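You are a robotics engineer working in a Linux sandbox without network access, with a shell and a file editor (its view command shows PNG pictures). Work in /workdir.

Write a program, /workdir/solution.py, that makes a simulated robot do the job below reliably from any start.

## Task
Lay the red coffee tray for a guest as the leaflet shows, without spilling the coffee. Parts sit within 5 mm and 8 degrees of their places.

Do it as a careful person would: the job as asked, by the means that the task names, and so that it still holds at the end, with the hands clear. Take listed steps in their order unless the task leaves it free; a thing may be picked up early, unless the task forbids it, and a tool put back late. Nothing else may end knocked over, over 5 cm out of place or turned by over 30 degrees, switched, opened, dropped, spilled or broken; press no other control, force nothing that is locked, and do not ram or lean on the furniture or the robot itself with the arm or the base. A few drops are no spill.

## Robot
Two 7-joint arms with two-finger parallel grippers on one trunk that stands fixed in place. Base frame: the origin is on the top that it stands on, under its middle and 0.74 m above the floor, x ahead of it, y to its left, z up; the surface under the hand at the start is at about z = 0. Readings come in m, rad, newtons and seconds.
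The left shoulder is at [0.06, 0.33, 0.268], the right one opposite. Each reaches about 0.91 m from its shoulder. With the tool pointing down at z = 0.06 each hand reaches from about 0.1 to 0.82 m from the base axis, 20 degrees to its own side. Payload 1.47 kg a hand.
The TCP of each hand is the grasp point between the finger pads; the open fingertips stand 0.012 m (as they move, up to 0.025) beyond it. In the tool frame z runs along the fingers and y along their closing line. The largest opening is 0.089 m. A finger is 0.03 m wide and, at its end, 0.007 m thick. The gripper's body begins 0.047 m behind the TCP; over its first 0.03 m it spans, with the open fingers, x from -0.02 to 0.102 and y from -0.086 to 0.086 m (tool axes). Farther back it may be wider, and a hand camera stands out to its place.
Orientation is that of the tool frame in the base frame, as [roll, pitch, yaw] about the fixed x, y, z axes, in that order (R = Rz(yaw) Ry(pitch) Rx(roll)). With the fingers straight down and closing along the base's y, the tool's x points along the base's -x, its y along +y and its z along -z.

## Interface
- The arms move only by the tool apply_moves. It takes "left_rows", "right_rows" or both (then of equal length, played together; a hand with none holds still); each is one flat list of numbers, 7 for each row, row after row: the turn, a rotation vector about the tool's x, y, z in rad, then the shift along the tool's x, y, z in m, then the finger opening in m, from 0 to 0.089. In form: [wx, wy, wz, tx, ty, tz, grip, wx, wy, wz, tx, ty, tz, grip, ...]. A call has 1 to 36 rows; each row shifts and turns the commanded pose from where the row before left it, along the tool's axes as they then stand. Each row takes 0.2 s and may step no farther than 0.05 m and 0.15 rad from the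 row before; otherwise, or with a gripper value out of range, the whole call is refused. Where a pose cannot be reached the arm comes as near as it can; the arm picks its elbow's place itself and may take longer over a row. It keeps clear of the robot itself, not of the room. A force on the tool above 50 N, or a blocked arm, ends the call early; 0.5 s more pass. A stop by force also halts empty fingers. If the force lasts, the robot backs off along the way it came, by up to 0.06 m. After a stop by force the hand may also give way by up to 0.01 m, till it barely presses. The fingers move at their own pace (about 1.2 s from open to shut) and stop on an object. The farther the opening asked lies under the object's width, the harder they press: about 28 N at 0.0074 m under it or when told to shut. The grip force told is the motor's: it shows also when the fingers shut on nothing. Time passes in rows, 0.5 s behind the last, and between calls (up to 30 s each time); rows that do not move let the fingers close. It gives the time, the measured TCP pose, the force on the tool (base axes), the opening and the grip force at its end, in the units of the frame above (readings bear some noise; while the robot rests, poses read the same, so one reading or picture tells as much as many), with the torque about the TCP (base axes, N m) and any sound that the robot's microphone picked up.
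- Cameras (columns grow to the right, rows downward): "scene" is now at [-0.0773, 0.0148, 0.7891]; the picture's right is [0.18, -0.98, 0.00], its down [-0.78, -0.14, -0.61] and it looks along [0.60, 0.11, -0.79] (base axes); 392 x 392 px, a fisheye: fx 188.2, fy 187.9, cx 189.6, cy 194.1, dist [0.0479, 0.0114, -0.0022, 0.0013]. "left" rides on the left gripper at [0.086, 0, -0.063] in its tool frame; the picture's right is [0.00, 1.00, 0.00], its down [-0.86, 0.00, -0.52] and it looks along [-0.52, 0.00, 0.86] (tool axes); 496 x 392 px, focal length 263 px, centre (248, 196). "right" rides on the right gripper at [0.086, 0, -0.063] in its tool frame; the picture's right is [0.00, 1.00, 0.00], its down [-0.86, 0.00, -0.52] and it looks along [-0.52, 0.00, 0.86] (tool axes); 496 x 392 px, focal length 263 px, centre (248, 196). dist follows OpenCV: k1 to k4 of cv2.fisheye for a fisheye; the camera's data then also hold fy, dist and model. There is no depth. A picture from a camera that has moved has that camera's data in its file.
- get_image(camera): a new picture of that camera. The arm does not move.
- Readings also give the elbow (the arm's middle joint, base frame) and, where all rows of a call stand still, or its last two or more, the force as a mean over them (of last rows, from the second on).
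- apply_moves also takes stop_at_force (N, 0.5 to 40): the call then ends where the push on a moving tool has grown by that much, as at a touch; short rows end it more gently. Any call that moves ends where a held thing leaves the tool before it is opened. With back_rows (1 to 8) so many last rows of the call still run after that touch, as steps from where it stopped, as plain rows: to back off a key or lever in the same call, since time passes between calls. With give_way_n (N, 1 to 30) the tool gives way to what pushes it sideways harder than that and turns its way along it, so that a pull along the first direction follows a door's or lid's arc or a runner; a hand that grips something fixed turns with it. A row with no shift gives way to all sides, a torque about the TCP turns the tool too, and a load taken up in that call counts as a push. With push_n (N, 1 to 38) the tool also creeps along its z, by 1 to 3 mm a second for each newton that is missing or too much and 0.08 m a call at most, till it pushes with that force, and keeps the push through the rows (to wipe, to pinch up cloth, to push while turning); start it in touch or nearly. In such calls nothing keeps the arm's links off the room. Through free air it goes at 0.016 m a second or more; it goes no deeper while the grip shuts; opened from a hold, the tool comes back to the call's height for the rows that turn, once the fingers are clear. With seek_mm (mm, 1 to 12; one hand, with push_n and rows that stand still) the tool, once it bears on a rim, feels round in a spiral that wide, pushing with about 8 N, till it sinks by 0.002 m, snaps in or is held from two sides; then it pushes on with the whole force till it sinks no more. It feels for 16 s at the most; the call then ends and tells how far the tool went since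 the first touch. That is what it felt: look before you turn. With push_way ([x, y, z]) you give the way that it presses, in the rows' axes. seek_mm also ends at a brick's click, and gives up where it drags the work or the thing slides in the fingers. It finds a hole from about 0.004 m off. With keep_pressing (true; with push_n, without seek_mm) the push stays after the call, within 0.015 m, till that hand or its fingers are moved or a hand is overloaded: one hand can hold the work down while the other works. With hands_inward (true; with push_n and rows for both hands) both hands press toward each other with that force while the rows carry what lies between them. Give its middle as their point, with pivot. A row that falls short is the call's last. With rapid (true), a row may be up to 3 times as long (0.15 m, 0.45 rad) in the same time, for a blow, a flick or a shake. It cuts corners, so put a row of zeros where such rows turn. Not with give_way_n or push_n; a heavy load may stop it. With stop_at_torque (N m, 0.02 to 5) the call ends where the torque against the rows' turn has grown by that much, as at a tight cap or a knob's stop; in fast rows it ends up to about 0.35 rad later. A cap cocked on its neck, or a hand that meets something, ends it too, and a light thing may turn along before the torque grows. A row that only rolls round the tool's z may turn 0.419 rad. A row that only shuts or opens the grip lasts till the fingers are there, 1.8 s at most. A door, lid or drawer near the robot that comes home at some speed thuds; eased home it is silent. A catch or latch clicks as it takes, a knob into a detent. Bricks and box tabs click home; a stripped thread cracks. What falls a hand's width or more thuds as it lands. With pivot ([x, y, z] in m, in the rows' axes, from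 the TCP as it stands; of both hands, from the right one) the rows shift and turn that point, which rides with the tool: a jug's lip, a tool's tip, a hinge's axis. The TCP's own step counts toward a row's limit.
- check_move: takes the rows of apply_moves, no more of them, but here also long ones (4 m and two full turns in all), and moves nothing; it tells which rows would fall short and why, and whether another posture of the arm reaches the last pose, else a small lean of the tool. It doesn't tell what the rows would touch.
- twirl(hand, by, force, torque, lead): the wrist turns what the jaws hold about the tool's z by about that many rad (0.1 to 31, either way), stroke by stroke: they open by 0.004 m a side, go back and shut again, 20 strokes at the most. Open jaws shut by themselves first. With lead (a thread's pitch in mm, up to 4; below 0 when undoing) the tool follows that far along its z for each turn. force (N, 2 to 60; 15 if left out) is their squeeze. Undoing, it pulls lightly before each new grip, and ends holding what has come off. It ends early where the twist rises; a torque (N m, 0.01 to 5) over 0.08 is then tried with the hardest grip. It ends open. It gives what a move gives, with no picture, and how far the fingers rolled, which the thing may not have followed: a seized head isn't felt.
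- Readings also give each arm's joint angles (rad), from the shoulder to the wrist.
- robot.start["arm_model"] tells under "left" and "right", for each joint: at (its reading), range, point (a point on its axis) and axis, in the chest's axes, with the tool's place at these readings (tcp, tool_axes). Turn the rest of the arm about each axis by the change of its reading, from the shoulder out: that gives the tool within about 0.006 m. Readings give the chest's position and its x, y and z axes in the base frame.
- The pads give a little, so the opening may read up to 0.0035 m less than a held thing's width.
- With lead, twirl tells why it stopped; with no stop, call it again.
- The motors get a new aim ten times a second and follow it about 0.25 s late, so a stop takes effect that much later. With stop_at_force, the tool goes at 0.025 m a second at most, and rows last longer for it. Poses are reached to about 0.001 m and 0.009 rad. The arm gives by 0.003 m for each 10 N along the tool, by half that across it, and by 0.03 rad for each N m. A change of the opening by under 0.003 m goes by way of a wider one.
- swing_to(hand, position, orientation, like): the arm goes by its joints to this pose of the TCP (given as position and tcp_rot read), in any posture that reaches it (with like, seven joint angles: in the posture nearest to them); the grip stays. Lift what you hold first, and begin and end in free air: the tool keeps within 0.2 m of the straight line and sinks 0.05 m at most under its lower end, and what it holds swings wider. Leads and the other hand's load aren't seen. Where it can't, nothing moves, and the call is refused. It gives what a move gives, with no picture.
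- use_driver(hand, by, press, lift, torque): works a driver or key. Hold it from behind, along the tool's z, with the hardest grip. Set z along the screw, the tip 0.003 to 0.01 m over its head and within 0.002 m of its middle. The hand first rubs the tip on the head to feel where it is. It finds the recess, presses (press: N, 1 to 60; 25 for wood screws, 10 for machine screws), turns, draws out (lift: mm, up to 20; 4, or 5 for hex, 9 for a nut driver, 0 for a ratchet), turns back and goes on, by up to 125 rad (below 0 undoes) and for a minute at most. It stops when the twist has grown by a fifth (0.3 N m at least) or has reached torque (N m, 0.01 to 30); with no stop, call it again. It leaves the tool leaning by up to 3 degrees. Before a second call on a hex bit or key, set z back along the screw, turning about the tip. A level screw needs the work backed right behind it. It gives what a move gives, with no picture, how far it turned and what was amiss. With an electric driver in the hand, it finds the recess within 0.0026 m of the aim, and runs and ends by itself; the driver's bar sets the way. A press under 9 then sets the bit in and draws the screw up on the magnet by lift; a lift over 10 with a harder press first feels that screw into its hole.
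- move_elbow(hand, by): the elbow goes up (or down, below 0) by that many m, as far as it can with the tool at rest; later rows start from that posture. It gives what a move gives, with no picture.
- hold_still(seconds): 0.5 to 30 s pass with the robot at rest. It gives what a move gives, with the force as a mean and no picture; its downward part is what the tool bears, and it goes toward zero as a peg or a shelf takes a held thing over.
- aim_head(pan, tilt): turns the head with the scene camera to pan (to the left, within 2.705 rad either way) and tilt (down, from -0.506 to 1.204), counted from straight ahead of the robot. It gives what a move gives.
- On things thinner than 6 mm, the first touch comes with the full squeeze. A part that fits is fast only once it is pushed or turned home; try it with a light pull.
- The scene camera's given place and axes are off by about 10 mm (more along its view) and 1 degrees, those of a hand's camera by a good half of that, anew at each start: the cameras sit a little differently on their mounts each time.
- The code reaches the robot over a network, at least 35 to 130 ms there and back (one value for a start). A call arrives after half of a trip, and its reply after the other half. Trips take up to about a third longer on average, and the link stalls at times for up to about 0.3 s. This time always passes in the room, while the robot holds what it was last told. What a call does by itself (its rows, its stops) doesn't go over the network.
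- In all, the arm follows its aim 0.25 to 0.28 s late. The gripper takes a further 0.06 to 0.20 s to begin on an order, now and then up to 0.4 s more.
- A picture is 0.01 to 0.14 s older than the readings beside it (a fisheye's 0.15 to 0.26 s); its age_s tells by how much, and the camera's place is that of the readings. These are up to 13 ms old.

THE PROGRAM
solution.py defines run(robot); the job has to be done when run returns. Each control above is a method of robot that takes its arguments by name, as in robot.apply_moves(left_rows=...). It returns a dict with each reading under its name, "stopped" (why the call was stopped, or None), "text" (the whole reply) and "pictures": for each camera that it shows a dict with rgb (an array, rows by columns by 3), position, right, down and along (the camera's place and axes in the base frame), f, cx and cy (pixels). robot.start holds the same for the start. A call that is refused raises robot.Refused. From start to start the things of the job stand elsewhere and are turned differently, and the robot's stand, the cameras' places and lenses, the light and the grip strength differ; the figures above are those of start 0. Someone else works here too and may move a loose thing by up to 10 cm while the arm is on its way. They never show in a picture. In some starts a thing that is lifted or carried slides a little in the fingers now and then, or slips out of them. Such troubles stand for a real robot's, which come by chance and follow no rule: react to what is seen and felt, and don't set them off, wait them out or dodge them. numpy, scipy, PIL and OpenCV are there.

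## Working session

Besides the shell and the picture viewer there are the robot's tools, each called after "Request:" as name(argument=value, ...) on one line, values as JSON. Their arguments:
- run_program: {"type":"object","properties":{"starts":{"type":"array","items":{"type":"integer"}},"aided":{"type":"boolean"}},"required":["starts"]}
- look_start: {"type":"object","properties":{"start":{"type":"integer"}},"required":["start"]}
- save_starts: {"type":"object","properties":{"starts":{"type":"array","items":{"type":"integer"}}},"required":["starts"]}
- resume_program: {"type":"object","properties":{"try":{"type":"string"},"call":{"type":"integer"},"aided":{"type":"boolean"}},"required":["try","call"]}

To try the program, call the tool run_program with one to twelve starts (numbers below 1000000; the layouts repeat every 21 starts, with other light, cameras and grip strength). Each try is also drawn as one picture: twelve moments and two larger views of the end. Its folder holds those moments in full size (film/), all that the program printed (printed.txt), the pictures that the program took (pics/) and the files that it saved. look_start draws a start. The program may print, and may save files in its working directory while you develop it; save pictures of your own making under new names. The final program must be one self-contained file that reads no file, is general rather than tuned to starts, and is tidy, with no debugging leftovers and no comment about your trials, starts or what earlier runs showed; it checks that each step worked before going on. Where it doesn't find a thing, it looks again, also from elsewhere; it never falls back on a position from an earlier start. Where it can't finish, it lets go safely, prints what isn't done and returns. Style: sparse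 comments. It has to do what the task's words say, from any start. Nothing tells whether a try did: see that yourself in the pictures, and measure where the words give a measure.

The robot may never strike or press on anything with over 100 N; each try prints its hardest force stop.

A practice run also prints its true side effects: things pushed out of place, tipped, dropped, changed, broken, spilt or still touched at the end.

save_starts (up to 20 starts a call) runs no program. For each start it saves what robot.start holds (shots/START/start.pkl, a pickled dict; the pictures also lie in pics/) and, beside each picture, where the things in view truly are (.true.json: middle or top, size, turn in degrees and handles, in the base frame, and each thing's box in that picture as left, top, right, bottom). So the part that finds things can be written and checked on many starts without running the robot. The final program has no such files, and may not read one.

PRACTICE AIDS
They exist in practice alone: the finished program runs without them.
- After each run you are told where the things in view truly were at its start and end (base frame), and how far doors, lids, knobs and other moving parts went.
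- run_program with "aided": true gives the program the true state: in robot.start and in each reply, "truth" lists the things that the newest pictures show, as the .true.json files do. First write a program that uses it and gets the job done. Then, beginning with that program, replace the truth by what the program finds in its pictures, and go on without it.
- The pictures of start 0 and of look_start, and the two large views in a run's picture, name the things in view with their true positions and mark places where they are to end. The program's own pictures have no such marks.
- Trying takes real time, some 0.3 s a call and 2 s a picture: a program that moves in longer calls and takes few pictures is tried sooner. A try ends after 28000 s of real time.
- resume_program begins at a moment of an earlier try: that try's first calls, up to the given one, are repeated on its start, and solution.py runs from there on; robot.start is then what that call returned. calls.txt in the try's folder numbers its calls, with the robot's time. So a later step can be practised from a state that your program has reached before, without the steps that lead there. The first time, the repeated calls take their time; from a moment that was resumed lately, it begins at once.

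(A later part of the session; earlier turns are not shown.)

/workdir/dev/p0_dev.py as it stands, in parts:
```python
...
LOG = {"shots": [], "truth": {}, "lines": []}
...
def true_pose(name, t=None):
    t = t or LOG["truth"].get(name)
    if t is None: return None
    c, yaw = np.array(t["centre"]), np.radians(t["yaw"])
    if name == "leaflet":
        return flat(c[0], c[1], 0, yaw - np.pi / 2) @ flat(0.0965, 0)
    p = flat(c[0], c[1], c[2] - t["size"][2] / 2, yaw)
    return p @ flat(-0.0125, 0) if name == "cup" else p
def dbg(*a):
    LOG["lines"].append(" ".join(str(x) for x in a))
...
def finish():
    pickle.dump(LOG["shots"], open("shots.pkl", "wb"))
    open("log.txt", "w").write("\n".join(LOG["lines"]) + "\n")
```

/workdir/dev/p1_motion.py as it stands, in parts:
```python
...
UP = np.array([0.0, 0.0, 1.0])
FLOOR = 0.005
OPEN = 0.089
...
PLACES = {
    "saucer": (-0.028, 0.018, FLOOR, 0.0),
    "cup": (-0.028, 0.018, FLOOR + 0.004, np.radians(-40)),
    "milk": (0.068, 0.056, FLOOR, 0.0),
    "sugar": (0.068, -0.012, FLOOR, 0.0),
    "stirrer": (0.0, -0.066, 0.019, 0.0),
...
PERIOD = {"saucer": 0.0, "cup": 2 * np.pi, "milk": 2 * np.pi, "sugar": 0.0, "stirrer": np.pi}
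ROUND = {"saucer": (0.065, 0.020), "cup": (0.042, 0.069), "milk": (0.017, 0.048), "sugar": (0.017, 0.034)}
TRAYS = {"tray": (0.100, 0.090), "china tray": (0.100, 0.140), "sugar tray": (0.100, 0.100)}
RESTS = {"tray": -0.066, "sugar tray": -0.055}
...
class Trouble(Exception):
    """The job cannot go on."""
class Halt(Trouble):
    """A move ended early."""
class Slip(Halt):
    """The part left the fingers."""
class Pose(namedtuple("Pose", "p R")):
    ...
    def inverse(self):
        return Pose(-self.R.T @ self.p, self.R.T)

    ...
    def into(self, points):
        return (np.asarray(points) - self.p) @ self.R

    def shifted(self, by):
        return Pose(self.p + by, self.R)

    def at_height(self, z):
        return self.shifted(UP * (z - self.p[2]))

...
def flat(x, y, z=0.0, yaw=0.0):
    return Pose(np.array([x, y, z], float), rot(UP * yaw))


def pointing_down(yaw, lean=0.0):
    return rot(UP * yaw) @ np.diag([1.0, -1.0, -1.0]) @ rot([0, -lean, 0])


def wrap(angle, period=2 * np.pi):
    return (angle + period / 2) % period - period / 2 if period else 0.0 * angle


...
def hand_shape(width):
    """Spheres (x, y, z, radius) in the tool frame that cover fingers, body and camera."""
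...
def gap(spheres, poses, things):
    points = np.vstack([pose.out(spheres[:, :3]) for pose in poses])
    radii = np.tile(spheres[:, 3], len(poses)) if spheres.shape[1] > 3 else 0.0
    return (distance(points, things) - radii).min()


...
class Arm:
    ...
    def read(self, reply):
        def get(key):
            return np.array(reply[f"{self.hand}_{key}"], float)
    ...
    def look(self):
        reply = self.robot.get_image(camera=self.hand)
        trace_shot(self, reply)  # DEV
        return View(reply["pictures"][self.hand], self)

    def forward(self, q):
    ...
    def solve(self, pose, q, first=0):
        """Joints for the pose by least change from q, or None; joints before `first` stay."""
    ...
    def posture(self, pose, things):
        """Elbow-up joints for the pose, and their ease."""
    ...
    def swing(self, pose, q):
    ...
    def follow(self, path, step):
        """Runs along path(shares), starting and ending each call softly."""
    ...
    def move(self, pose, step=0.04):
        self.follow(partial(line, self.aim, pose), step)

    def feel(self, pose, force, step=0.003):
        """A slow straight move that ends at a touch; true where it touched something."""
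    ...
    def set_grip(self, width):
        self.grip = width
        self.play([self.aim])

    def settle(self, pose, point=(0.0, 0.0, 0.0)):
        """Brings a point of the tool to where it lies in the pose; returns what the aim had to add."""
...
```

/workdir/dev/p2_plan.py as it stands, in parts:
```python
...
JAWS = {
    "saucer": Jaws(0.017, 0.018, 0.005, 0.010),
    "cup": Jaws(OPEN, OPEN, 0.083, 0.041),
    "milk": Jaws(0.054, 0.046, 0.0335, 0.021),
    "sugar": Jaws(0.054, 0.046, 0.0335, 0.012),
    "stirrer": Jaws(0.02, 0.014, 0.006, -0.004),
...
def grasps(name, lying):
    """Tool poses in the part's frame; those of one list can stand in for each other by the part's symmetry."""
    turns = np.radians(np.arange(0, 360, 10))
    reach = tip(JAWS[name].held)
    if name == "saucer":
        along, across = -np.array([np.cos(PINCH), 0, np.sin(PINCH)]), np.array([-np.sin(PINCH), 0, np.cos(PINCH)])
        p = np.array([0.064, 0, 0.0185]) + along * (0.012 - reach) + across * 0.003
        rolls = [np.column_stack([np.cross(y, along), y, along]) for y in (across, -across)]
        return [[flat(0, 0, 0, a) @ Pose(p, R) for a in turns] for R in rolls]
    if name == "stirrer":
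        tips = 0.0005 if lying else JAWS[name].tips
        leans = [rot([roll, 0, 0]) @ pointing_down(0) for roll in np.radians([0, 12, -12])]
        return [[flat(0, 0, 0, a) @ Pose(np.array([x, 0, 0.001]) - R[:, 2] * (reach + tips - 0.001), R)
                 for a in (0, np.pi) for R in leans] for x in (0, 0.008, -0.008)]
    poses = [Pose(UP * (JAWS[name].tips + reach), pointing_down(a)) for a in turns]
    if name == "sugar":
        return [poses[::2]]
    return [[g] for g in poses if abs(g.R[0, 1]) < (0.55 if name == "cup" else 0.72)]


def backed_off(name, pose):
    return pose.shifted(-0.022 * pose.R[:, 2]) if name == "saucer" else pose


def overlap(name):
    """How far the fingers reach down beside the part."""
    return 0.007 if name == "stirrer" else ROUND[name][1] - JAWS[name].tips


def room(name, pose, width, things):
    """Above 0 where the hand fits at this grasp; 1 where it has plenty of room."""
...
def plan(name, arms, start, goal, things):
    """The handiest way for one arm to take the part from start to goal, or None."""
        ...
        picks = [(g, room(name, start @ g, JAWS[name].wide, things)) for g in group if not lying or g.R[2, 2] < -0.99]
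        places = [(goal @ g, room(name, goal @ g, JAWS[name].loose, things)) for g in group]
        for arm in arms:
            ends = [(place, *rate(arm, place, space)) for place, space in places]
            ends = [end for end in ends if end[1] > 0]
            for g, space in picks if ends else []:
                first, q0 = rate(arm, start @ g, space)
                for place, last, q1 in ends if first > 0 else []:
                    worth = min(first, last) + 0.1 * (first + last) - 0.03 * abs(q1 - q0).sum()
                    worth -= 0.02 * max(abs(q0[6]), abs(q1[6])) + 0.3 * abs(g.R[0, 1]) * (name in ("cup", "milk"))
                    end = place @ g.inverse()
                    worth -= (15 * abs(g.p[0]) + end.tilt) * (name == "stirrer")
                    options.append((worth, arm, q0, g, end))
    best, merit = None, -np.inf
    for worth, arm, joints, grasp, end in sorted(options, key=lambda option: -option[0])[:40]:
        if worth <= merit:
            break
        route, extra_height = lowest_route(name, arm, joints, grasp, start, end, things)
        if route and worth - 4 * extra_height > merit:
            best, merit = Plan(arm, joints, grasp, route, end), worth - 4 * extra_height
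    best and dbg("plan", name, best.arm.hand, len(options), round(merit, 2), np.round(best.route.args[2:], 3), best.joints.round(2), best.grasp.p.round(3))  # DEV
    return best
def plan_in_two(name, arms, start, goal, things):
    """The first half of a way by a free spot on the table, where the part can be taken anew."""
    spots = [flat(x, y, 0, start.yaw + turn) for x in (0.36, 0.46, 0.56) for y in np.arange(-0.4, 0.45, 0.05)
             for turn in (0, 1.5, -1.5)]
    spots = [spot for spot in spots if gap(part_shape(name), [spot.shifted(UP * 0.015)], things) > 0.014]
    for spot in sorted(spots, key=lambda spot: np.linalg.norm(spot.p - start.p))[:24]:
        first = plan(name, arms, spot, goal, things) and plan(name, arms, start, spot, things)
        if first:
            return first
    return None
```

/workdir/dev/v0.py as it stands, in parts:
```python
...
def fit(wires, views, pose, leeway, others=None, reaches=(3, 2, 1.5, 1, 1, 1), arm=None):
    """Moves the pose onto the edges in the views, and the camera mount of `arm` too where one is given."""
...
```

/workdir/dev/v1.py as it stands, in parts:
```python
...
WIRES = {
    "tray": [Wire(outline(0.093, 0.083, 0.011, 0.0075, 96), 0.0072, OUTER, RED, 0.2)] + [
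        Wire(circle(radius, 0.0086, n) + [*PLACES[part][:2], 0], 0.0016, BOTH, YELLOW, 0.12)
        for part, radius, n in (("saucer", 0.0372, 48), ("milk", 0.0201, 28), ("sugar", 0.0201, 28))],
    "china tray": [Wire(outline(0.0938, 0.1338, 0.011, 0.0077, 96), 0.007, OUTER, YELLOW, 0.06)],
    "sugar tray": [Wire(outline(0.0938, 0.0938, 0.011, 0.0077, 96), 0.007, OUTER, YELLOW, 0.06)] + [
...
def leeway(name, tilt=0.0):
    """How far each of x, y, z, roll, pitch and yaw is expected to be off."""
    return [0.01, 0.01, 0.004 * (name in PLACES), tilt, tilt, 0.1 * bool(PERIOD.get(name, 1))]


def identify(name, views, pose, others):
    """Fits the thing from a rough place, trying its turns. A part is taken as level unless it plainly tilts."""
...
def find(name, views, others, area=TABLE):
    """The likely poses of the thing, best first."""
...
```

```bash
cat /tmp/bash_jobs.1000/4e5ba9ba7b5c/rc /tmp/bash_jobs.1000/4e5ba9ba7b5c/stdout 2>&1; ps aux | grep pl2 | head; cat /tmp/o1.txt /tmp/o2.txt
```

```text
0
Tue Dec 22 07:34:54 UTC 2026
relay False
9 stirrer NONE [0.532 0.24  0.   ] 93 tray [ 0.47 -0.09  0.  ] 94 22.1s
relay False
18 stirrer NONE [0.469 0.218 0.005] 41 tray [ 0.45 -0.01  0.  ] 166 16.6s
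relay False
6 stirrer NONE [0.522 0.361 0.005] 93 tray [0.46 0.14 0.  ] -92 8.8s
relay False
11 stirrer NONE [0.571 0.374 0.   ] 95 tray [ 0.52 -0.04  0.  ] 89 21.0s
relay False
12 stirrer NONE [0.554 0.326 0.005] 58 tray [ 0.44 -0.02  0.  ] 165 22.0s
relay False
18 stirrer NONE [0.532 0.184 0.   ] 61 tray [ 0.45 -0.01  0.  ] 166 28.6s
relay False
0 stirrer NONE [0.48  0.341 0.005] 81 tray [0.46 0.09 0.  ] 91 30.2s
relay False
18 stirrer NONE [0.489 0.25  0.005] 97 tray [ 0.45 -0.01  0.  ] 166 45.3s
relay False
2 stirrer NONE [0.577 0.355 0.   ] 109 tray [0.53 0.07 0.  ] -84 18.4s
relay False
13 stirrer NONE [0.534 0.304 0.   ] 85 tray [ 0.48 -0.06  0.  ] -131 27.0s
relay False
6 stirrer NONE [0.517 0.361 0.005] 75 tray [0.46 0.14 0.  ] -92 9.2s
relay False
13 stirrer NONE [0.534 0.261 0.   ] 99 tray [ 0.48 -0.06  0.  ] -131 16.1s
relay False
3 stirrer NONE [ 0.575 -0.053  0.005] 93 tray [ 0.5  -0.07  0.  ] 92 16.0s
relay False
5 stirrer NONE [0.614 0.168 0.   ] 81 tray [0.53 0.   0.  ] 1 52.1s
relay False
1 stirrer NONE [0.612 0.248 0.005] 81 tray [ 0.45 -0.09  0.  ] 55 19.3s
relay False
6 milk NONE [0.578 0.162 0.   ] 94 tray [0.46 0.14 0.  ] -92 7.4s
relay False
6 stirrer NONE [0.474 0.337 0.005] 86 tray [0.46 0.14 0.  ] -92 7.0s
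{'saucer': (50, 50), 'cup': (50, 50), 'milk': (49, 50), 'sugar': (50, 50), 'stirrer': (34, 50)}
relay False
12 stirrer NONE [0.581 0.273 0.   ] 55 tray [ 0.44 -0.02  0.  ] 165 24.8s
relay False
18 stirrer NONE [0.506 0.221 0.005] 58 tray [ 0.45 -0.01  0.  ] 166 22.4s
relay False
7 stirrer NONE [0.525 0.366 0.   ] 101 tray [0.52 0.1  0.  ] -89 27.6s
relay False
16 stirrer NONE [0.575 0.198 0.   ] 92 tray [ 0.5  -0.11  0.  ] 152 21.9s
relay False
18 stirrer NONE [0.49  0.259 0.005] 92 tray [ 0.45 -0.01  0.  ] 166 37.5s
relay False
18 stirrer NONE [0.486 0.173 0.005] 64 tray [ 0.45 -0.01  0.  ] 166 26.3s
relay False
16 stirrer NONE [0.58  0.314 0.   ] 97 tray [ 0.5  -0.11  0.  ] 152 13.3s
relay False
13 stirrer NONE [0.537 0.324 0.   ] 86 tray [ 0.48 -0.06  0.  ] -131 17.1s
relay False
5 stirrer NONE [0.541 0.198 0.005] 113 tray [0.53 0.   0.  ] 1 42.1s
{'saucer': (50, 50), 'cup': (50, 50), 'milk': (50, 50), 'sugar': (50, 50), 'stirrer': (41, 50)}
agent     3439  0.0  0.0   4320  2672 ?        S    07:55   0:00 grep pl2
relay False
9 stirrer NONE [0.532 0.24  0.   ] 93 tray [ 0.47 -0.09  0.  ] 94 22.1s
relay False
18 stirrer NONE [0.469 0.218 0.005] 41 tray [ 0.45 -0.01  0.  ] 166 16.6s
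relay False
6 stirrer NONE [0.522 0.361 0.005] 93 tray [0.46 0.14 0.  ] -92 8.8s
relay False
11 stirrer NONE [0.571 0.374 0.   ] 95 tray [ 0.52 -0.04  0.  ] 89 21.0s
relay False
12 stirrer NONE [0.554 0.326 0.005] 58 tray [ 0.44 -0.02  0.  ] 165 22.0s
relay False
18 stirrer NONE [0.532 0.184 0.   ] 61 tray [ 0.45 -0.01  0.  ] 166 28.6s
relay False
0 stirrer NONE [0.48  0.341 0.005] 81 tray [0.46 0.09 0.  ] 91 30.2s
relay False
18 stirrer NONE [0.489 0.25  0.005] 97 tray [ 0.45 -0.01  0.  ] 166 45.3s
relay False
2 stirrer NONE [0.577 0.355 0.   ] 109 tray [0.53 0.07 0.  ] -84 18.4s
relay False
13 stirrer NONE [0.534 0.304 0.   ] 85 tray [ 0.48 -0.06  0.  ] -131 27.0s
relay False
6 stirrer NONE [0.517 0.361 0.005] 75 tray [0.46 0.14 0.  ] -92 9.2s
relay False
13 stirrer NONE [0.534 0.261 0.   ] 99 tray [ 0.48 -0.06  0.  ] -131 16.1s
relay False
3 stirrer NONE [ 0.575 -0.053  0.005] 93 tray [ 0.5  -0.07  0.  ] 92 16.0s
relay False
5 stirrer NONE [0.614 0.168 0.   ] 81 tray [0.53 0.   0.  ] 1 52.1s
relay False
1 stirrer NONE [0.612 0.248 0.005] 81 tray [ 0.45 -0.09  0.  ] 55 19.3s
relay False
6 milk NONE [0.578 0.162 0.   ] 94 tray [0.46 0.14 0.  ] -92 7.4s
relay False
6 stirrer NONE [0.474 0.337 0.005] 86 tray [0.46 0.14 0.  ] -92 7.0s
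{'saucer': (50, 50), 'cup': (50, 50), 'milk': (49, 50), 'sugar': (50, 50), 'stirrer': (34, 50)}
relay False
12 stirrer NONE [0.581 0.273 0.   ] 55 tray [ 0.44 -0.02  0.  ] 165 24.8s
relay False
18 stirrer NONE [0.506 0.221 0.005] 58 tray [ 0.45 -0.01  0.  ] 166 22.4s
relay False
7 stirrer NONE [0.525 0.366 0.   ] 101 tray [0.52 0.1  0.  ] -89 27.6s
relay False
16 stirrer NONE [0.575 0.198 0.   ] 92 tray [ 0.5  -0.11  0.  ] 152 21.9s
relay False
18 stirrer NONE [0.49  0.259 0.005] 92 tray [ 0.45 -0.01  0.  ] 166 37.5s
relay False
18 stirrer NONE [0.486 0.173 0.005] 64 tray [ 0.45 -0.01  0.  ] 166 26.3s
relay False
16 stirrer NONE [0.58  0.314 0.   ] 97 tray [ 0.5  -0.11  0.  ] 152 13.3s
relay False
13 stirrer NONE [0.537 0.324 0.   ] 86 tray [ 0.48 -0.06  0.  ] -131 17.1s
relay False
5 stirrer NONE [0.541 0.198 0.005] 113 tray [0.53 0.   0.  ] 1 42.1s
{'saucer': (50, 50), 'cup': (50, 50), 'milk': (50, 50), 'sugar': (50, 50), 'stirrer': (41, 50)}
```

```bash
cd /workdir; python3 - <<'E'
s=open('dev/p2_plan.py').read()
s=s.replace('''for R in leans] for x in (0, 0.008, -0.008)]''','''for R in leans] for x in (0, 0.008, -0.008, 0.03, -0.03, 0.055, -0.055)]''')
s=s.replace('''    return [[g] for g in poses if abs(g.R[0, 1]) < (0.55 if name == "cup" else 0.72)]
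''','''    return [[g] for g in poses if name == "milk" or abs(g.R[0, 1]) < 0.55]


def awkwardness(name, grasp, end):
    """Of a finger near the handle or the spout, and of a stirrer held off its middle or laid askew."""
    if name == "stirrer":
        return 15 * abs(grasp.p[0]) + end.tilt
    facing = abs(grasp.R[0, 1]) if PERIOD[name] else 0.0
    return 0.3 * facing + 0.7 * (facing > 0.72)
''')
s=s.replace('''                    worth = min(first, last) + 0.1 * (first + last) - 0.03 * abs(q1 - q0).sum()
                    worth -= 0.02 * max(abs(q0[6]), abs(q1[6])) + 0.3 * abs(g.R[0, 1]) * (name in ("cup", "milk"))
                    end = place @ g.inverse()
                    worth -= (15 * abs(g.p[0]) + end.tilt) * (name == "stirrer")
''','''                    end = place @ g.inverse()
                    worth = min(first, last) + 0.1 * (first + last) - awkwardness(name, g, end)
                    worth -= 0.03 * abs(q1 - q0).sum() + 0.02 * max(abs(q0[6]), abs(q1[6]))
''')
s=s.replace('''    spots = [flat(x, y, 0, start.yaw + turn)''','''    spots = [flat(x, y, 0, start.yaw + turn)''').replace("[:24]:","[:12]:")
s=s.replace("first = plan(name, arms, spot, goal, things) and plan(name, arms, start, spot, things)\n        if first:","first = plan(name, arms, start, spot, things)\n        if first and plan(name, arms, first.end, goal, things):")
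open('dev/p2_plan.py','w').write(s)
E
cat > dev/p3_job.py <<'E'


# ---------------------------------------------------------------- the job

CRUISE = 0.16
LEAFLET_AREA = ((0.2, -0.14), (0.36, 0.14))
SNUG, ALLOWED = (0.0033, np.radians(5)), (0.0046, np.radians(7.5))


def over(point, yaw, height, lean=0.0):
    """The tool pose that puts the camera this high over the point, with the point clear of the fingers."""
    R = pointing_down(yaw, lean)
    camera = point * [1, 1, 0] + height * (UP + flat(0, 0, 0, yaw).R[:, 0] * np.tan(0.33 + lean))
    return Pose(camera - R @ [0.086, 0, -0.063], R)


class Job:
    def __init__(self, robot):
        self.arms = [Arm(robot, "left"), Arm(robot, "right")]
        self.active = self.arms[0]
        self.parked = set()
        self.things, self.homes = {}, {}
        self.views = []
        self.laid = set()

    def others(self, name):
        return {key: pose for key, pose in self.things.items() if key != name}

    # Getting about

    def travel(self, arm, pose, joints=None):
        """To the pose by the joints, high enough to pass over everything."""
        joints = arm.posture(pose, self.things)[0] if joints is None else joints
        way = None
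        for height in (CRUISE, 0.24, 0.32) if joints is not None else ():
            start, end = (p.at_height(max(p.p[2], height)) for p in (arm.aim, pose))
            q0, q1 = arm.solve(start, arm.joints), arm.solve(end, joints)
            if q0 is not None and q1 is not None:
                way = start, end, q1
                between = [arm.forward(q0 + s * (q1 - q0))[2] for s in np.linspace(0, 1, 20)]
                if gap(hand_shape(OPEN), between, self.things) > 0.02:
                    break
        if way is None:
            raise Halt(f"the {arm.hand} arm cannot reach {pose.p.round(2)}")
        start, end, q1 = way
        self.parked.discard(arm)
        if start.p[2] > arm.aim.p[2] + 0.003:
            arm.move(start)
        arm.swing(end, q1)
        if end.p[2] > pose.p[2] + 0.003:
            arm.move(pose)

    def park(self, arm):
        if arm not in self.parked:
            self.travel(arm, Pose(np.array([0.42, 0.02 + 0.45 * arm.side, 0.3]), pointing_down(0)))
            self.parked.add(arm)

    def use(self, arm):
        for other in self.arms:
            if other is not arm:
                self.park(other)
        self.active = arm

    # Looking

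    def vantage(self, arm, pose):
        """Joints for a look from this pose, or None where hand or arm have no room."""
        joints, ease = arm.posture(pose, self.things)
        return joints if ease > 0.005 and gap(hand_shape(OPEN), [pose], self.things) > 0.02 else None

    def look_from(self, arm, poses, count=None):
        views = []
        for pose in poses:
            joints = self.vantage(arm, pose) if len(views) != count else None
            if joints is not None:
                self.use(arm)
                self.travel(arm, pose, joints)
                views.append(arm.look())
        return views

    def survey(self, arm, yaw):
        stops = (0.3, 0.04) if arm.side > 0 else (-0.34, -0.1)
        return self.look_from(arm, [over(np.array([0.5, y, 0]), yaw * arm.side, 0.38, -0.36) for y in stops])

    def look_at(self, point):
        """Close views from two sides, by the arm at work if it can take them."""
        for arm in sorted(self.arms, key=lambda arm: arm is not self.active):
            towards = point - arm.points[0]
            bearing = np.arctan2(towards[1], towards[0])
            first = np.copysign(1, wrap(arm.aim.yaw - bearing))
            poses = [over(point, bearing + first * turn, CRUISE + 0.064) for turn in (1.1, -1.1, 0, 2.3, -2.3)]
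            poses = [pose for pose in poses if self.vantage(arm, pose) is not None]
            if len(poses) > 1:
                self.views = self.look_from(arm, poses, 2)
                return self.views
        return []

    def guesses(self, name):
        """Where the thing may be: as last known, in the latest views, then in new surveys from other sides."""
        if name in self.things:
            yield self.things[name]
        for yaw in (None, 0.0, 1.3, -1.3):
            if yaw is not None:
                self.views = [view for arm in sorted(self.arms, key=lambda arm: arm is not self.active)
                              for view in self.survey(arm, yaw)]
            for found in find(name, self.views, self.others(name))[:3]:
                yield found.pose

    def locate(self, name):
        for guess in self.guesses(name):
            views = self.look_at(guess.p)
            found = identify(name, views, guess, self.others(name)) if views else None
            report(name, found, "locate")  # DEV
            if found and found.seen > 0.5 and found.met > (0.8 if name == "stirrer" else 0.55):
                self.things[name] = found.pose
                return
        raise Trouble(f"the {name} is not to be found")

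    def still_there(self, name, views, within, others=None):
        """False where the views show that the thing is not where it is believed to be."""
        pose = self.things[name]
        found = fit(WIRES[name], views, pose, leeway(name), others or self.others(name), (3, 2, 1.5, 1))
        report(name, found, "still")  # DEV
        if found.seen < (0.12 if name == "tray" else 0.6):
            return True
        return found.met > (0.65 if name == "stirrer" else 0.28) and np.linalg.norm(found.pose.p - pose.p) < within

    def review(self, name):
        """Finds anew what has been moved around the part."""
        views, centre = self.views, self.things[name].p
        for other, pose in self.others(name).items():
            near = np.linalg.norm(pose.p - centre) < 0.2 and other in ("tray", *PLACES)
            if near and not self.still_there(other, views, 0.003 if other == "tray" else 0.006):
                self.locate(other)

    def read_leaflet(self, arm):
        for x, y, yaw in ((0.43, 0.08, 0.0), (0.47, 0.16, 0.0), (0.47, 0.0, -0.3)):
            views = self.look_from(arm, [Pose(np.array([x, y, 0.24]), pointing_down(yaw, 0.45))])
            for found in find("leaflet", views, {}, LEAFLET_AREA):
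                self.things["leaflet"] = found.pose
                return views
        raise Trouble("the leaflet is not to be found")

    def calibrate(self, arm):
        """Finds the red tray, and from its views how the hand's camera sits; returns the survey's views."""
        for yaw in (0.0, 1.3, -1.3):
            overview = self.survey(arm, yaw)
            rough = [self.things["tray"]] if "tray" in self.things else []
            for tray in rough + [found.pose for found in find("tray", overview, {})[:1] if not rough or yaw]:
                towards = tray.p - arm.points[0]
                bearing = np.arctan2(towards[1], towards[0])
                rounds = ((0, 0.27, 0), (-1.5, 0.25, -0.25), (1.2, 0.224, 0), (2.5, 0.27, 0))
                views = self.look_from(arm, [over(tray.p, bearing + turn * arm.side, *rest) for turn, *rest in rounds])
                given = arm.mount
                found = fit(WIRES["tray"], overview + views, tray, leeway("tray"), None,
                            (8, 6, 4, 3, 2, 1.5, 1, 1, 1), arm)
                report("tray", found, f"calibrate {len(views)} {((arm.mount.p - given.p) * 1000).round(1)}")  # DEV
                if len(views) > 2 and found.met > 0.6:
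                    self.things["tray"] = found.pose
                    return overview
                arm.mount = given
        raise Trouble("the red tray is not to be found")

    def get_bearings(self):
        left, right = self.arms
        page = self.read_leaflet(left)
        overview = self.calibrate(left)
        self.things["leaflet"] = identify("leaflet", page, self.things["leaflet"], None).pose
        overview += self.calibrate(right)
        for name in ("cup", "saucer", "sugar tray", "china tray", "milk", "sugar", "stirrer"):
            if name == "stirrer" and "sugar tray" in self.things:
                self.things[name] = self.things["sugar tray"] @ flat(0, RESTS["sugar tray"], PLACES[name][2])
                continue
            for found in find(name, overview, self.others(name))[:1]:
                report(name, found, "survey")  # DEV
                self.things[name] = found.pose
        for name in PLACES:
            if name not in self.things:
                self.locate(name)
        self.homes = dict(self.things)

    # Handling

    def pick(self, name, plan, last_look):
        """Grips the part; returns its pose in the tool's frame."""
        arm, jaws = plan.arm, JAWS[name]
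        grip = self.things[name] @ plan.grasp
        start = backed_off(name, grip)
        near = start.shifted(UP * (overlap(name) + 0.012))
        self.use(arm)
        self.travel(arm, start.shifted(UP * 0.1), arm.solve(start.shifted(UP * 0.1), plan.joints))
        arm.grip = jaws.wide
        arm.move(near)
        arm.set_grip(jaws.wide)
        bias = arm.settle(near)
        if last_look and not self.still_there(name, [arm.look()], 0.003):
            raise Halt("it is no longer where it was")
        for pose in [start, grip] if name == "saucer" else [grip]:
            if arm.feel(pose.shifted(bias), 6, 0.004) and np.linalg.norm(arm.pose.p - pose.p) > 0.004:
                raise Halt("the fingers met something")
        arm.set_grip(0.0)
        if abs(arm.width - jaws.held) > 0.0035:
            raise Halt("the fingers did not close on it")
        held, measured = plan.grasp.inverse(), arm.pose.into(self.things[name].p)
        return Pose(measured if name == "saucer" else np.array([measured[0], held.p[1], measured[2]]), held.R)

    def carry(self, name, plan, held):
        arm, grasp = plan.arm, held.inverse()
        arm.move(plan.route([0])[0] @ grasp, 0.012)
        arm.follow(lambda shares: [pose @ grasp for pose in plan.route(shares)], 0.022 if name == "cup" else 0.028)
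        if abs(arm.width - JAWS[name].held) > 0.004:
            raise Slip("it is no longer between the fingers")
        if not self.still_there("tray", [arm.look()], 0.004, {**self.others("tray"), name: arm.pose @ held}):
            raise Halt("the tray is no longer where it was")

    def put(self, name, arm, end, held):
        """Lowers the part until it stands."""
        place = end @ held.inverse()
        if name == "saucer":
            place = place.shifted(0.002 * place.R[:, 2] * [1, 1, 0])
        low = place.shifted(UP * (0.03 if name == "saucer" else 0.013))
        arm.move(low, 0.012)
        bias = arm.settle(low, held.p)
        force, beyond = {"saucer": (9, 0.0), "cup": (5, 0.008), "stirrer": (3, -0.0005)}.get(name, (3, 0.008))
        arm.feel(place.shifted(bias - UP * beyond), force, 0.003 if name == "saucer" else 0.0015)

    def withdraw(self, name, arm):
        if arm.grip == 0 and arm.width > 0.002:
            arm.set_grip(max(JAWS[name].loose, min(arm.width + 0.008, OPEN)))
        if name == "saucer":
            arm.move(backed_off(name, arm.aim), 0.006)
        arm.move(arm.aim.shifted(UP * (overlap(name) + 0.014)), 0.01)
        if arm.aim.p[2] < 0.13:
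            arm.move(arm.aim.at_height(0.13))
        arm.grip = OPEN
        arm.move(arm.aim.at_height(max(CRUISE, arm.aim.p[2])))
        arm.set_grip(OPEN)

    def put_back(self, name, plan, held):
        """Returns the part along its route; where that is barred too, sets it down on the spot."""
        arm, grasp = plan.arm, held.inverse()
        shares = np.linspace(0, 1, 50)
        gone = shares[np.argmin([np.linalg.norm((pose @ grasp).p - arm.pose.p) for pose in plan.route(shares)])]
        try:
            arm.move(plan.route([gone])[0] @ grasp, 0.012)
            arm.follow(lambda shares: [pose @ grasp for pose in plan.route(gone * (1 - shares))], 0.022)
            self.put(name, arm, self.things[name], held)
        except Slip:
            pass
        except Halt:
            arm.feel(arm.aim.shifted(-UP * (arm.pose @ held).p[2]), 5)

    def shift(self, name, goal, last_look=True):
        """One try at taking the part to the goal; afterwards its pose is a guess."""
        route = (name, self.arms, self.things[name], goal, self.others(name))
        chosen = plan(*route) or plan_in_two(*route)
        if not chosen:
            raise Trouble(f"there is no way to carry the {name}")
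        arm, held = chosen.arm, None
        try:
            held = self.pick(name, chosen, last_look)
            self.carry(name, chosen, held)
            self.put(name, arm, chosen.end, held)
            self.things[name] = chosen.end
        except Halt as why:
            print(f"{name}: {why}")
            if isinstance(why, Slip) and held:
                self.things[name] = flat(*((arm.pose @ held).p + self.things[name].p)[:2] / 2, FLOOR)
            elif held:
                self.put_back(name, chosen, held)
        self.withdraw(name, arm)
        return held is not None

    def place_of(self, name):
        return self.things["tray"] @ flat(*PLACES[name])

    def in_place(self, name, tolerance):
        off = self.place_of(name).inverse() @ self.things[name]
        dbg("   off", name, (off.p * 1000).round(1), np.degrees([wrap(off.yaw, PERIOD[name]), off.tilt]).round(1))  # DEV
        return np.linalg.norm(off.p) < tolerance[0] and max(abs(wrap(off.yaw, PERIOD[name])), off.tilt) < tolerance[1]

    def lay(self, name):
        LOG["now"] = name  # DEV
        self.laid.discard(name)
        gripped, before = True, None
        for attempt in range(9):
            self.locate(name)
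            self.review(name)
            if self.in_place(name, SNUG if attempt < 4 else ALLOWED):
                self.laid.add(name)
                return
            if name == "saucer" and np.linalg.norm(self.things["cup"].p - self.things[name].p) < 0.04:
                self.laid.discard("cup")
                self.shift("cup", self.homes["cup"])
                self.locate("cup")
                continue
            goal = self.place_of(name)
            if name == "cup":
                goal = goal.shifted((self.things["saucer"].p - goal.p) * [0.5, 0.5, 0])
            false_alarm = not gripped and np.linalg.norm(self.things[name].p - before) < 0.002
            before = self.things[name].p
            gripped = self.shift(name, goal, last_look=not false_alarm)
        raise Trouble(f"the {name} will not sit in its place")

    def inspect(self):
        """Looks the tray over, and strikes out what is not in its place."""
        LOG["now"] = "inspect"  # DEV
        self.locate("tray")
        views = self.views
        for name in PLACES:
            found = identify(name, views, self.things[name], self.others(name))
            report(name, found, "inspect")  # DEV
            if found.seen > 0.5 and found.met > 0.7:
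                self.things[name] = found.pose
            else:
                self.locate(name)
            if not self.in_place(name, ALLOWED):
                self.laid.discard(name)

    def work(self):
        self.get_bearings()
        for _ in range(3):
            for name in PLACES:
                if name not in self.laid:
                    self.lay(name)
            self.inspect()
            if len(self.laid) == len(PLACES):
                return

    def stand_clear(self):
        for arm in self.arms:
            try:
                if arm.grip == 0 and arm.width > 0.002:
                    arm.feel(arm.aim.at_height(0.025), 5)
                    arm.set_grip(min(arm.width + 0.012, OPEN))
                self.park(arm)
            except Halt as why:
                print(f"The {arm.hand} hand is not parked: {why}")


def run(robot):
    job = Job(robot)
    try:
        job.work()
    except Trouble as why:
        print(f"Stopped: {why}")
    finally:
        job.stand_clear()
        finish()  # DEV
    missing = [name for name in PLACES if name not in job.laid]
    print(f"Not laid: {', '.join(missing)}." if missing else "The tray is laid.")
E
cat >> dev/p0_dev.py <<'E'
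def report(name, found, what):
    if found is None: return dbg("   ", what, name, None)
    t = true_pose(name); e = ""
    if t is not None:
        e = f"err {((found.pose.p - t.p) * 1000).round(1)} {np.degrees(wrap(found.pose.yaw - t.yaw, PERIOD.get(name, np.pi if name == 'china tray' else 2 * np.pi))):.1f} true tilt {LOG['truth'][name]['tilt']}"
    dbg(f"    {what} {name} p{found.pose.p} yaw {np.degrees(found.pose.yaw):.1f} tilt {np.degrees(found.pose.tilt):.1f} seen {found.seen:.2f} met {found.met:.2f}", e)
E
cat > dev/mk.sh <<'E'
#!/bin/bash
# mk.sh dev [extra] | final
cd /workdir/dev
if [ "$1" = final ]; then cat p1_motion.py v0.py v1.py p2_plan.py p3_job.py | grep -v '# DEV$' > ../solution.py
else cat p1_motion.py p0_dev.py v0.py v1.py p2_plan.py p3_job.py $2 > ../solution.py; fi
python3 -c "import ast;ast.parse(open('../solution.py').read())"; python3 -m pyflakes ../solution.py 2>/dev/null; wc -l ../solution.py
E
chmod +x dev/mk.sh; dev/mk.sh dev
```

```text
1130 ../solution.py
```

Request:
run_program(starts=[14], aided=true)

```text
start 14: the program ran to its end; ended at 29 s after 16 calls; force stops 0; side effects: none; picture: runs/014_start14/film.png
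truly, at the start (base frame, m): coffee tray middle [0.407, -0.055, 0.013], turned 179.0 degrees; guest saucer middle [0.565, -0.302, 0.015], turned 49.0 degrees; guest cup middle [0.393, -0.329, 0.039], turned 102.0 degrees; little milk pot middle [0.611, -0.116, 0.024], turned 41.0 degrees; little sugar pot middle [0.556, 0.056, 0.017], turned 110.0 degrees; birch stirrer middle [0.582, 0.205, 0.02], turned 92.0 degrees; sugar tray middle [0.527, 0.203, 0.013], turned 92.0 degrees; china tray middle [0.493, -0.352, 0.006], turned 98.0 degrees; coffee service leaflet middle [0.167, -0.025, 0.133], turned 89.0 degrees
truly, at the end (base frame, m): coffee tray middle [0.407, -0.055, 0.013], turned 179.0 degrees; guest saucer middle [0.565, -0.302, 0.015], turned 49.0 degrees; guest cup middle [0.393, -0.329, 0.039], turned 102.0 degrees; little milk pot middle [0.611, -0.116, 0.024], turned 41.0 degrees; little sugar pot middle [0.556, 0.056, 0.017], turned 110.0 degrees; birch stirrer middle [0.582, 0.205, 0.02], turned 92.0 degrees; china tray middle [0.493, -0.352, 0.006], turned 98.0 degrees; mooncake middle [0.398, 0.728, 0.017], turned -90.0 degrees; mooncake middle [0.314, 0.728, 0.017], turned -67.0 degrees; sugar tray middle [0.527, 0.203, 0.013], turned 92.0 degrees; mooncake middle [0.23, 0.728, 0.017], turned -44.0 degrees; cake platter middle [0.314, 0.77, 0.006], turned 90.0 degrees; mooncake middle [0.398, 0.812, 0.017], turned -21.0 degrees
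Stopped: the red tray is not to be found
Not laid: saucer, cup, milk, sugar, stirrer.
```

```bash
cd /workdir; ls runs/014_start14 runs/014_start14/pics; cat runs/014_start14/log.txt | head -80; cat runs/014_start14/calls.txt; cat runs/014_start14/printed.txt
```

```text
runs/014_start14:
calls.txt
film
film.png
log.txt
pics
printed.txt
shots.pkl
solution.py

runs/014_start14/pics:
000_left.json
000_left.png
000_right.json
000_right.png
000_scene.json
000_scene.png
004_left.json
004_left.png
006_left.json
006_left.png
008_left.json
008_left.png
011_left.json
011_left.png
013_left.json
013_left.png
016_left.json
016_left.png
018_left.json
018_left.png
   3.5 r swing<travel<park                      p[ 0.4205 -0.4298  0.3003] e[0.5 0.2 0.3] q[ 0.54 -0.47 -0.66  2.18 -0.29  1.36  0.  ] F[-0.2 -0.1 -1. ] w0.0888 g0.0  
   7.6 l swing<travel<look_from                 p[0.4302 0.0796 0.24  ] e[ 0.2 -0.4  0. ] q[ 0.6   0.24 -0.13  1.69  0.23  1.62  0.43] F[0.1 0.5 0.3] w0.0886 g0.2  
       picture 0 None look_from<read_leaflet<get_bearings
   9.7 l swing<travel<look_from                 p[0.43   0.2999 0.2905] e[-0.3 -0.1 -0.2] q[ 0.57 -0.7  -0.39  2.53 -0.4   0.95  0.4 ] F[-1.3 -0.8 -0.6] w0.0886 g0.0  
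       picture 1 None look_from<survey<calibrate
  11.2 l swing<travel<look_from                 p[0.4298 0.0391 0.2899] e[-0.5 -0.9 -0.8] q[ 0.75 -0.22  0.01  2.19 -0.31  0.94  0.92] F[-0.6 -0.9  0. ] w0.0886 g0.0  
       picture 2 None look_from<survey<calibrate
  14.0 l swing<travel<look_from                 p[0.4813 0.2335 0.2908] e[-0.1  0.7  0.1] q[ 0.58 -0.14 -0.16  2.03 -0.39  1.32  1.83] F[-0.6  0.6  0.1] w0.0886 g0.0  
       picture 3 None look_from<survey<calibrate
  16.5 l swing<travel<look_from                 p[ 0.4818 -0.0266  0.291 ] e[0.4 0.6 0.3] q[ 0.8   0.43  0.05  1.3  -0.32  1.62  2.16] F[ 0.4 -0.5  0.5] w0.0886 g0.1  
       picture 4 None look_from<survey<calibrate
  22.9 l swing<travel<look_from                 p[0.4816 0.367  0.2906] e[ 0.2 -0.2 -0.1] q[ 0.57 -0.3  -0.75  2.13  0.16  1.2  -1.52] F[-0.7 -0.1 -0.5] w0.0886 g0.0  
       picture 5 None look_from<survey<calibrate
  25.1 l swing<travel<look_from                 p[0.4814 0.108  0.2916] e[0.  0.8 0.9] q[ 0.62 -0.18 -0.23  2.13  0.29  0.98 -1.05] F[0.2 0.4 0.3] w0.0886 g0.1  
       picture 6 None look_from<survey<calibrate
  28.5 l swing<travel<park                      p[0.4205 0.4691 0.3004] e[ 0.5 -0.9  0.4] q[ 0.55 -0.46 -0.76  2.14 -0.32  1.36 -0.08] F[-0.7 -0.1  0.7] w0.0886 g0.1  
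1 3.5 s swing_to
2 7.6 s swing_to
3 7.7 s get_image
4 9.7 s swing_to
5 9.8 s get_image
6 11.2 s swing_to
7 11.2 s get_image
8 14.0 s swing_to
9 14.1 s get_image
10 16.5 s swing_to
11 16.5 s get_image
12 22.9 s swing_to
13 23.0 s get_image
14 25.1 s swing_to
15 25.2 s get_image
16 28.5 s swing_to
Stopped: the red tray is not to be found
Not laid: saucer, cup, milk, sugar, stirrer.
```

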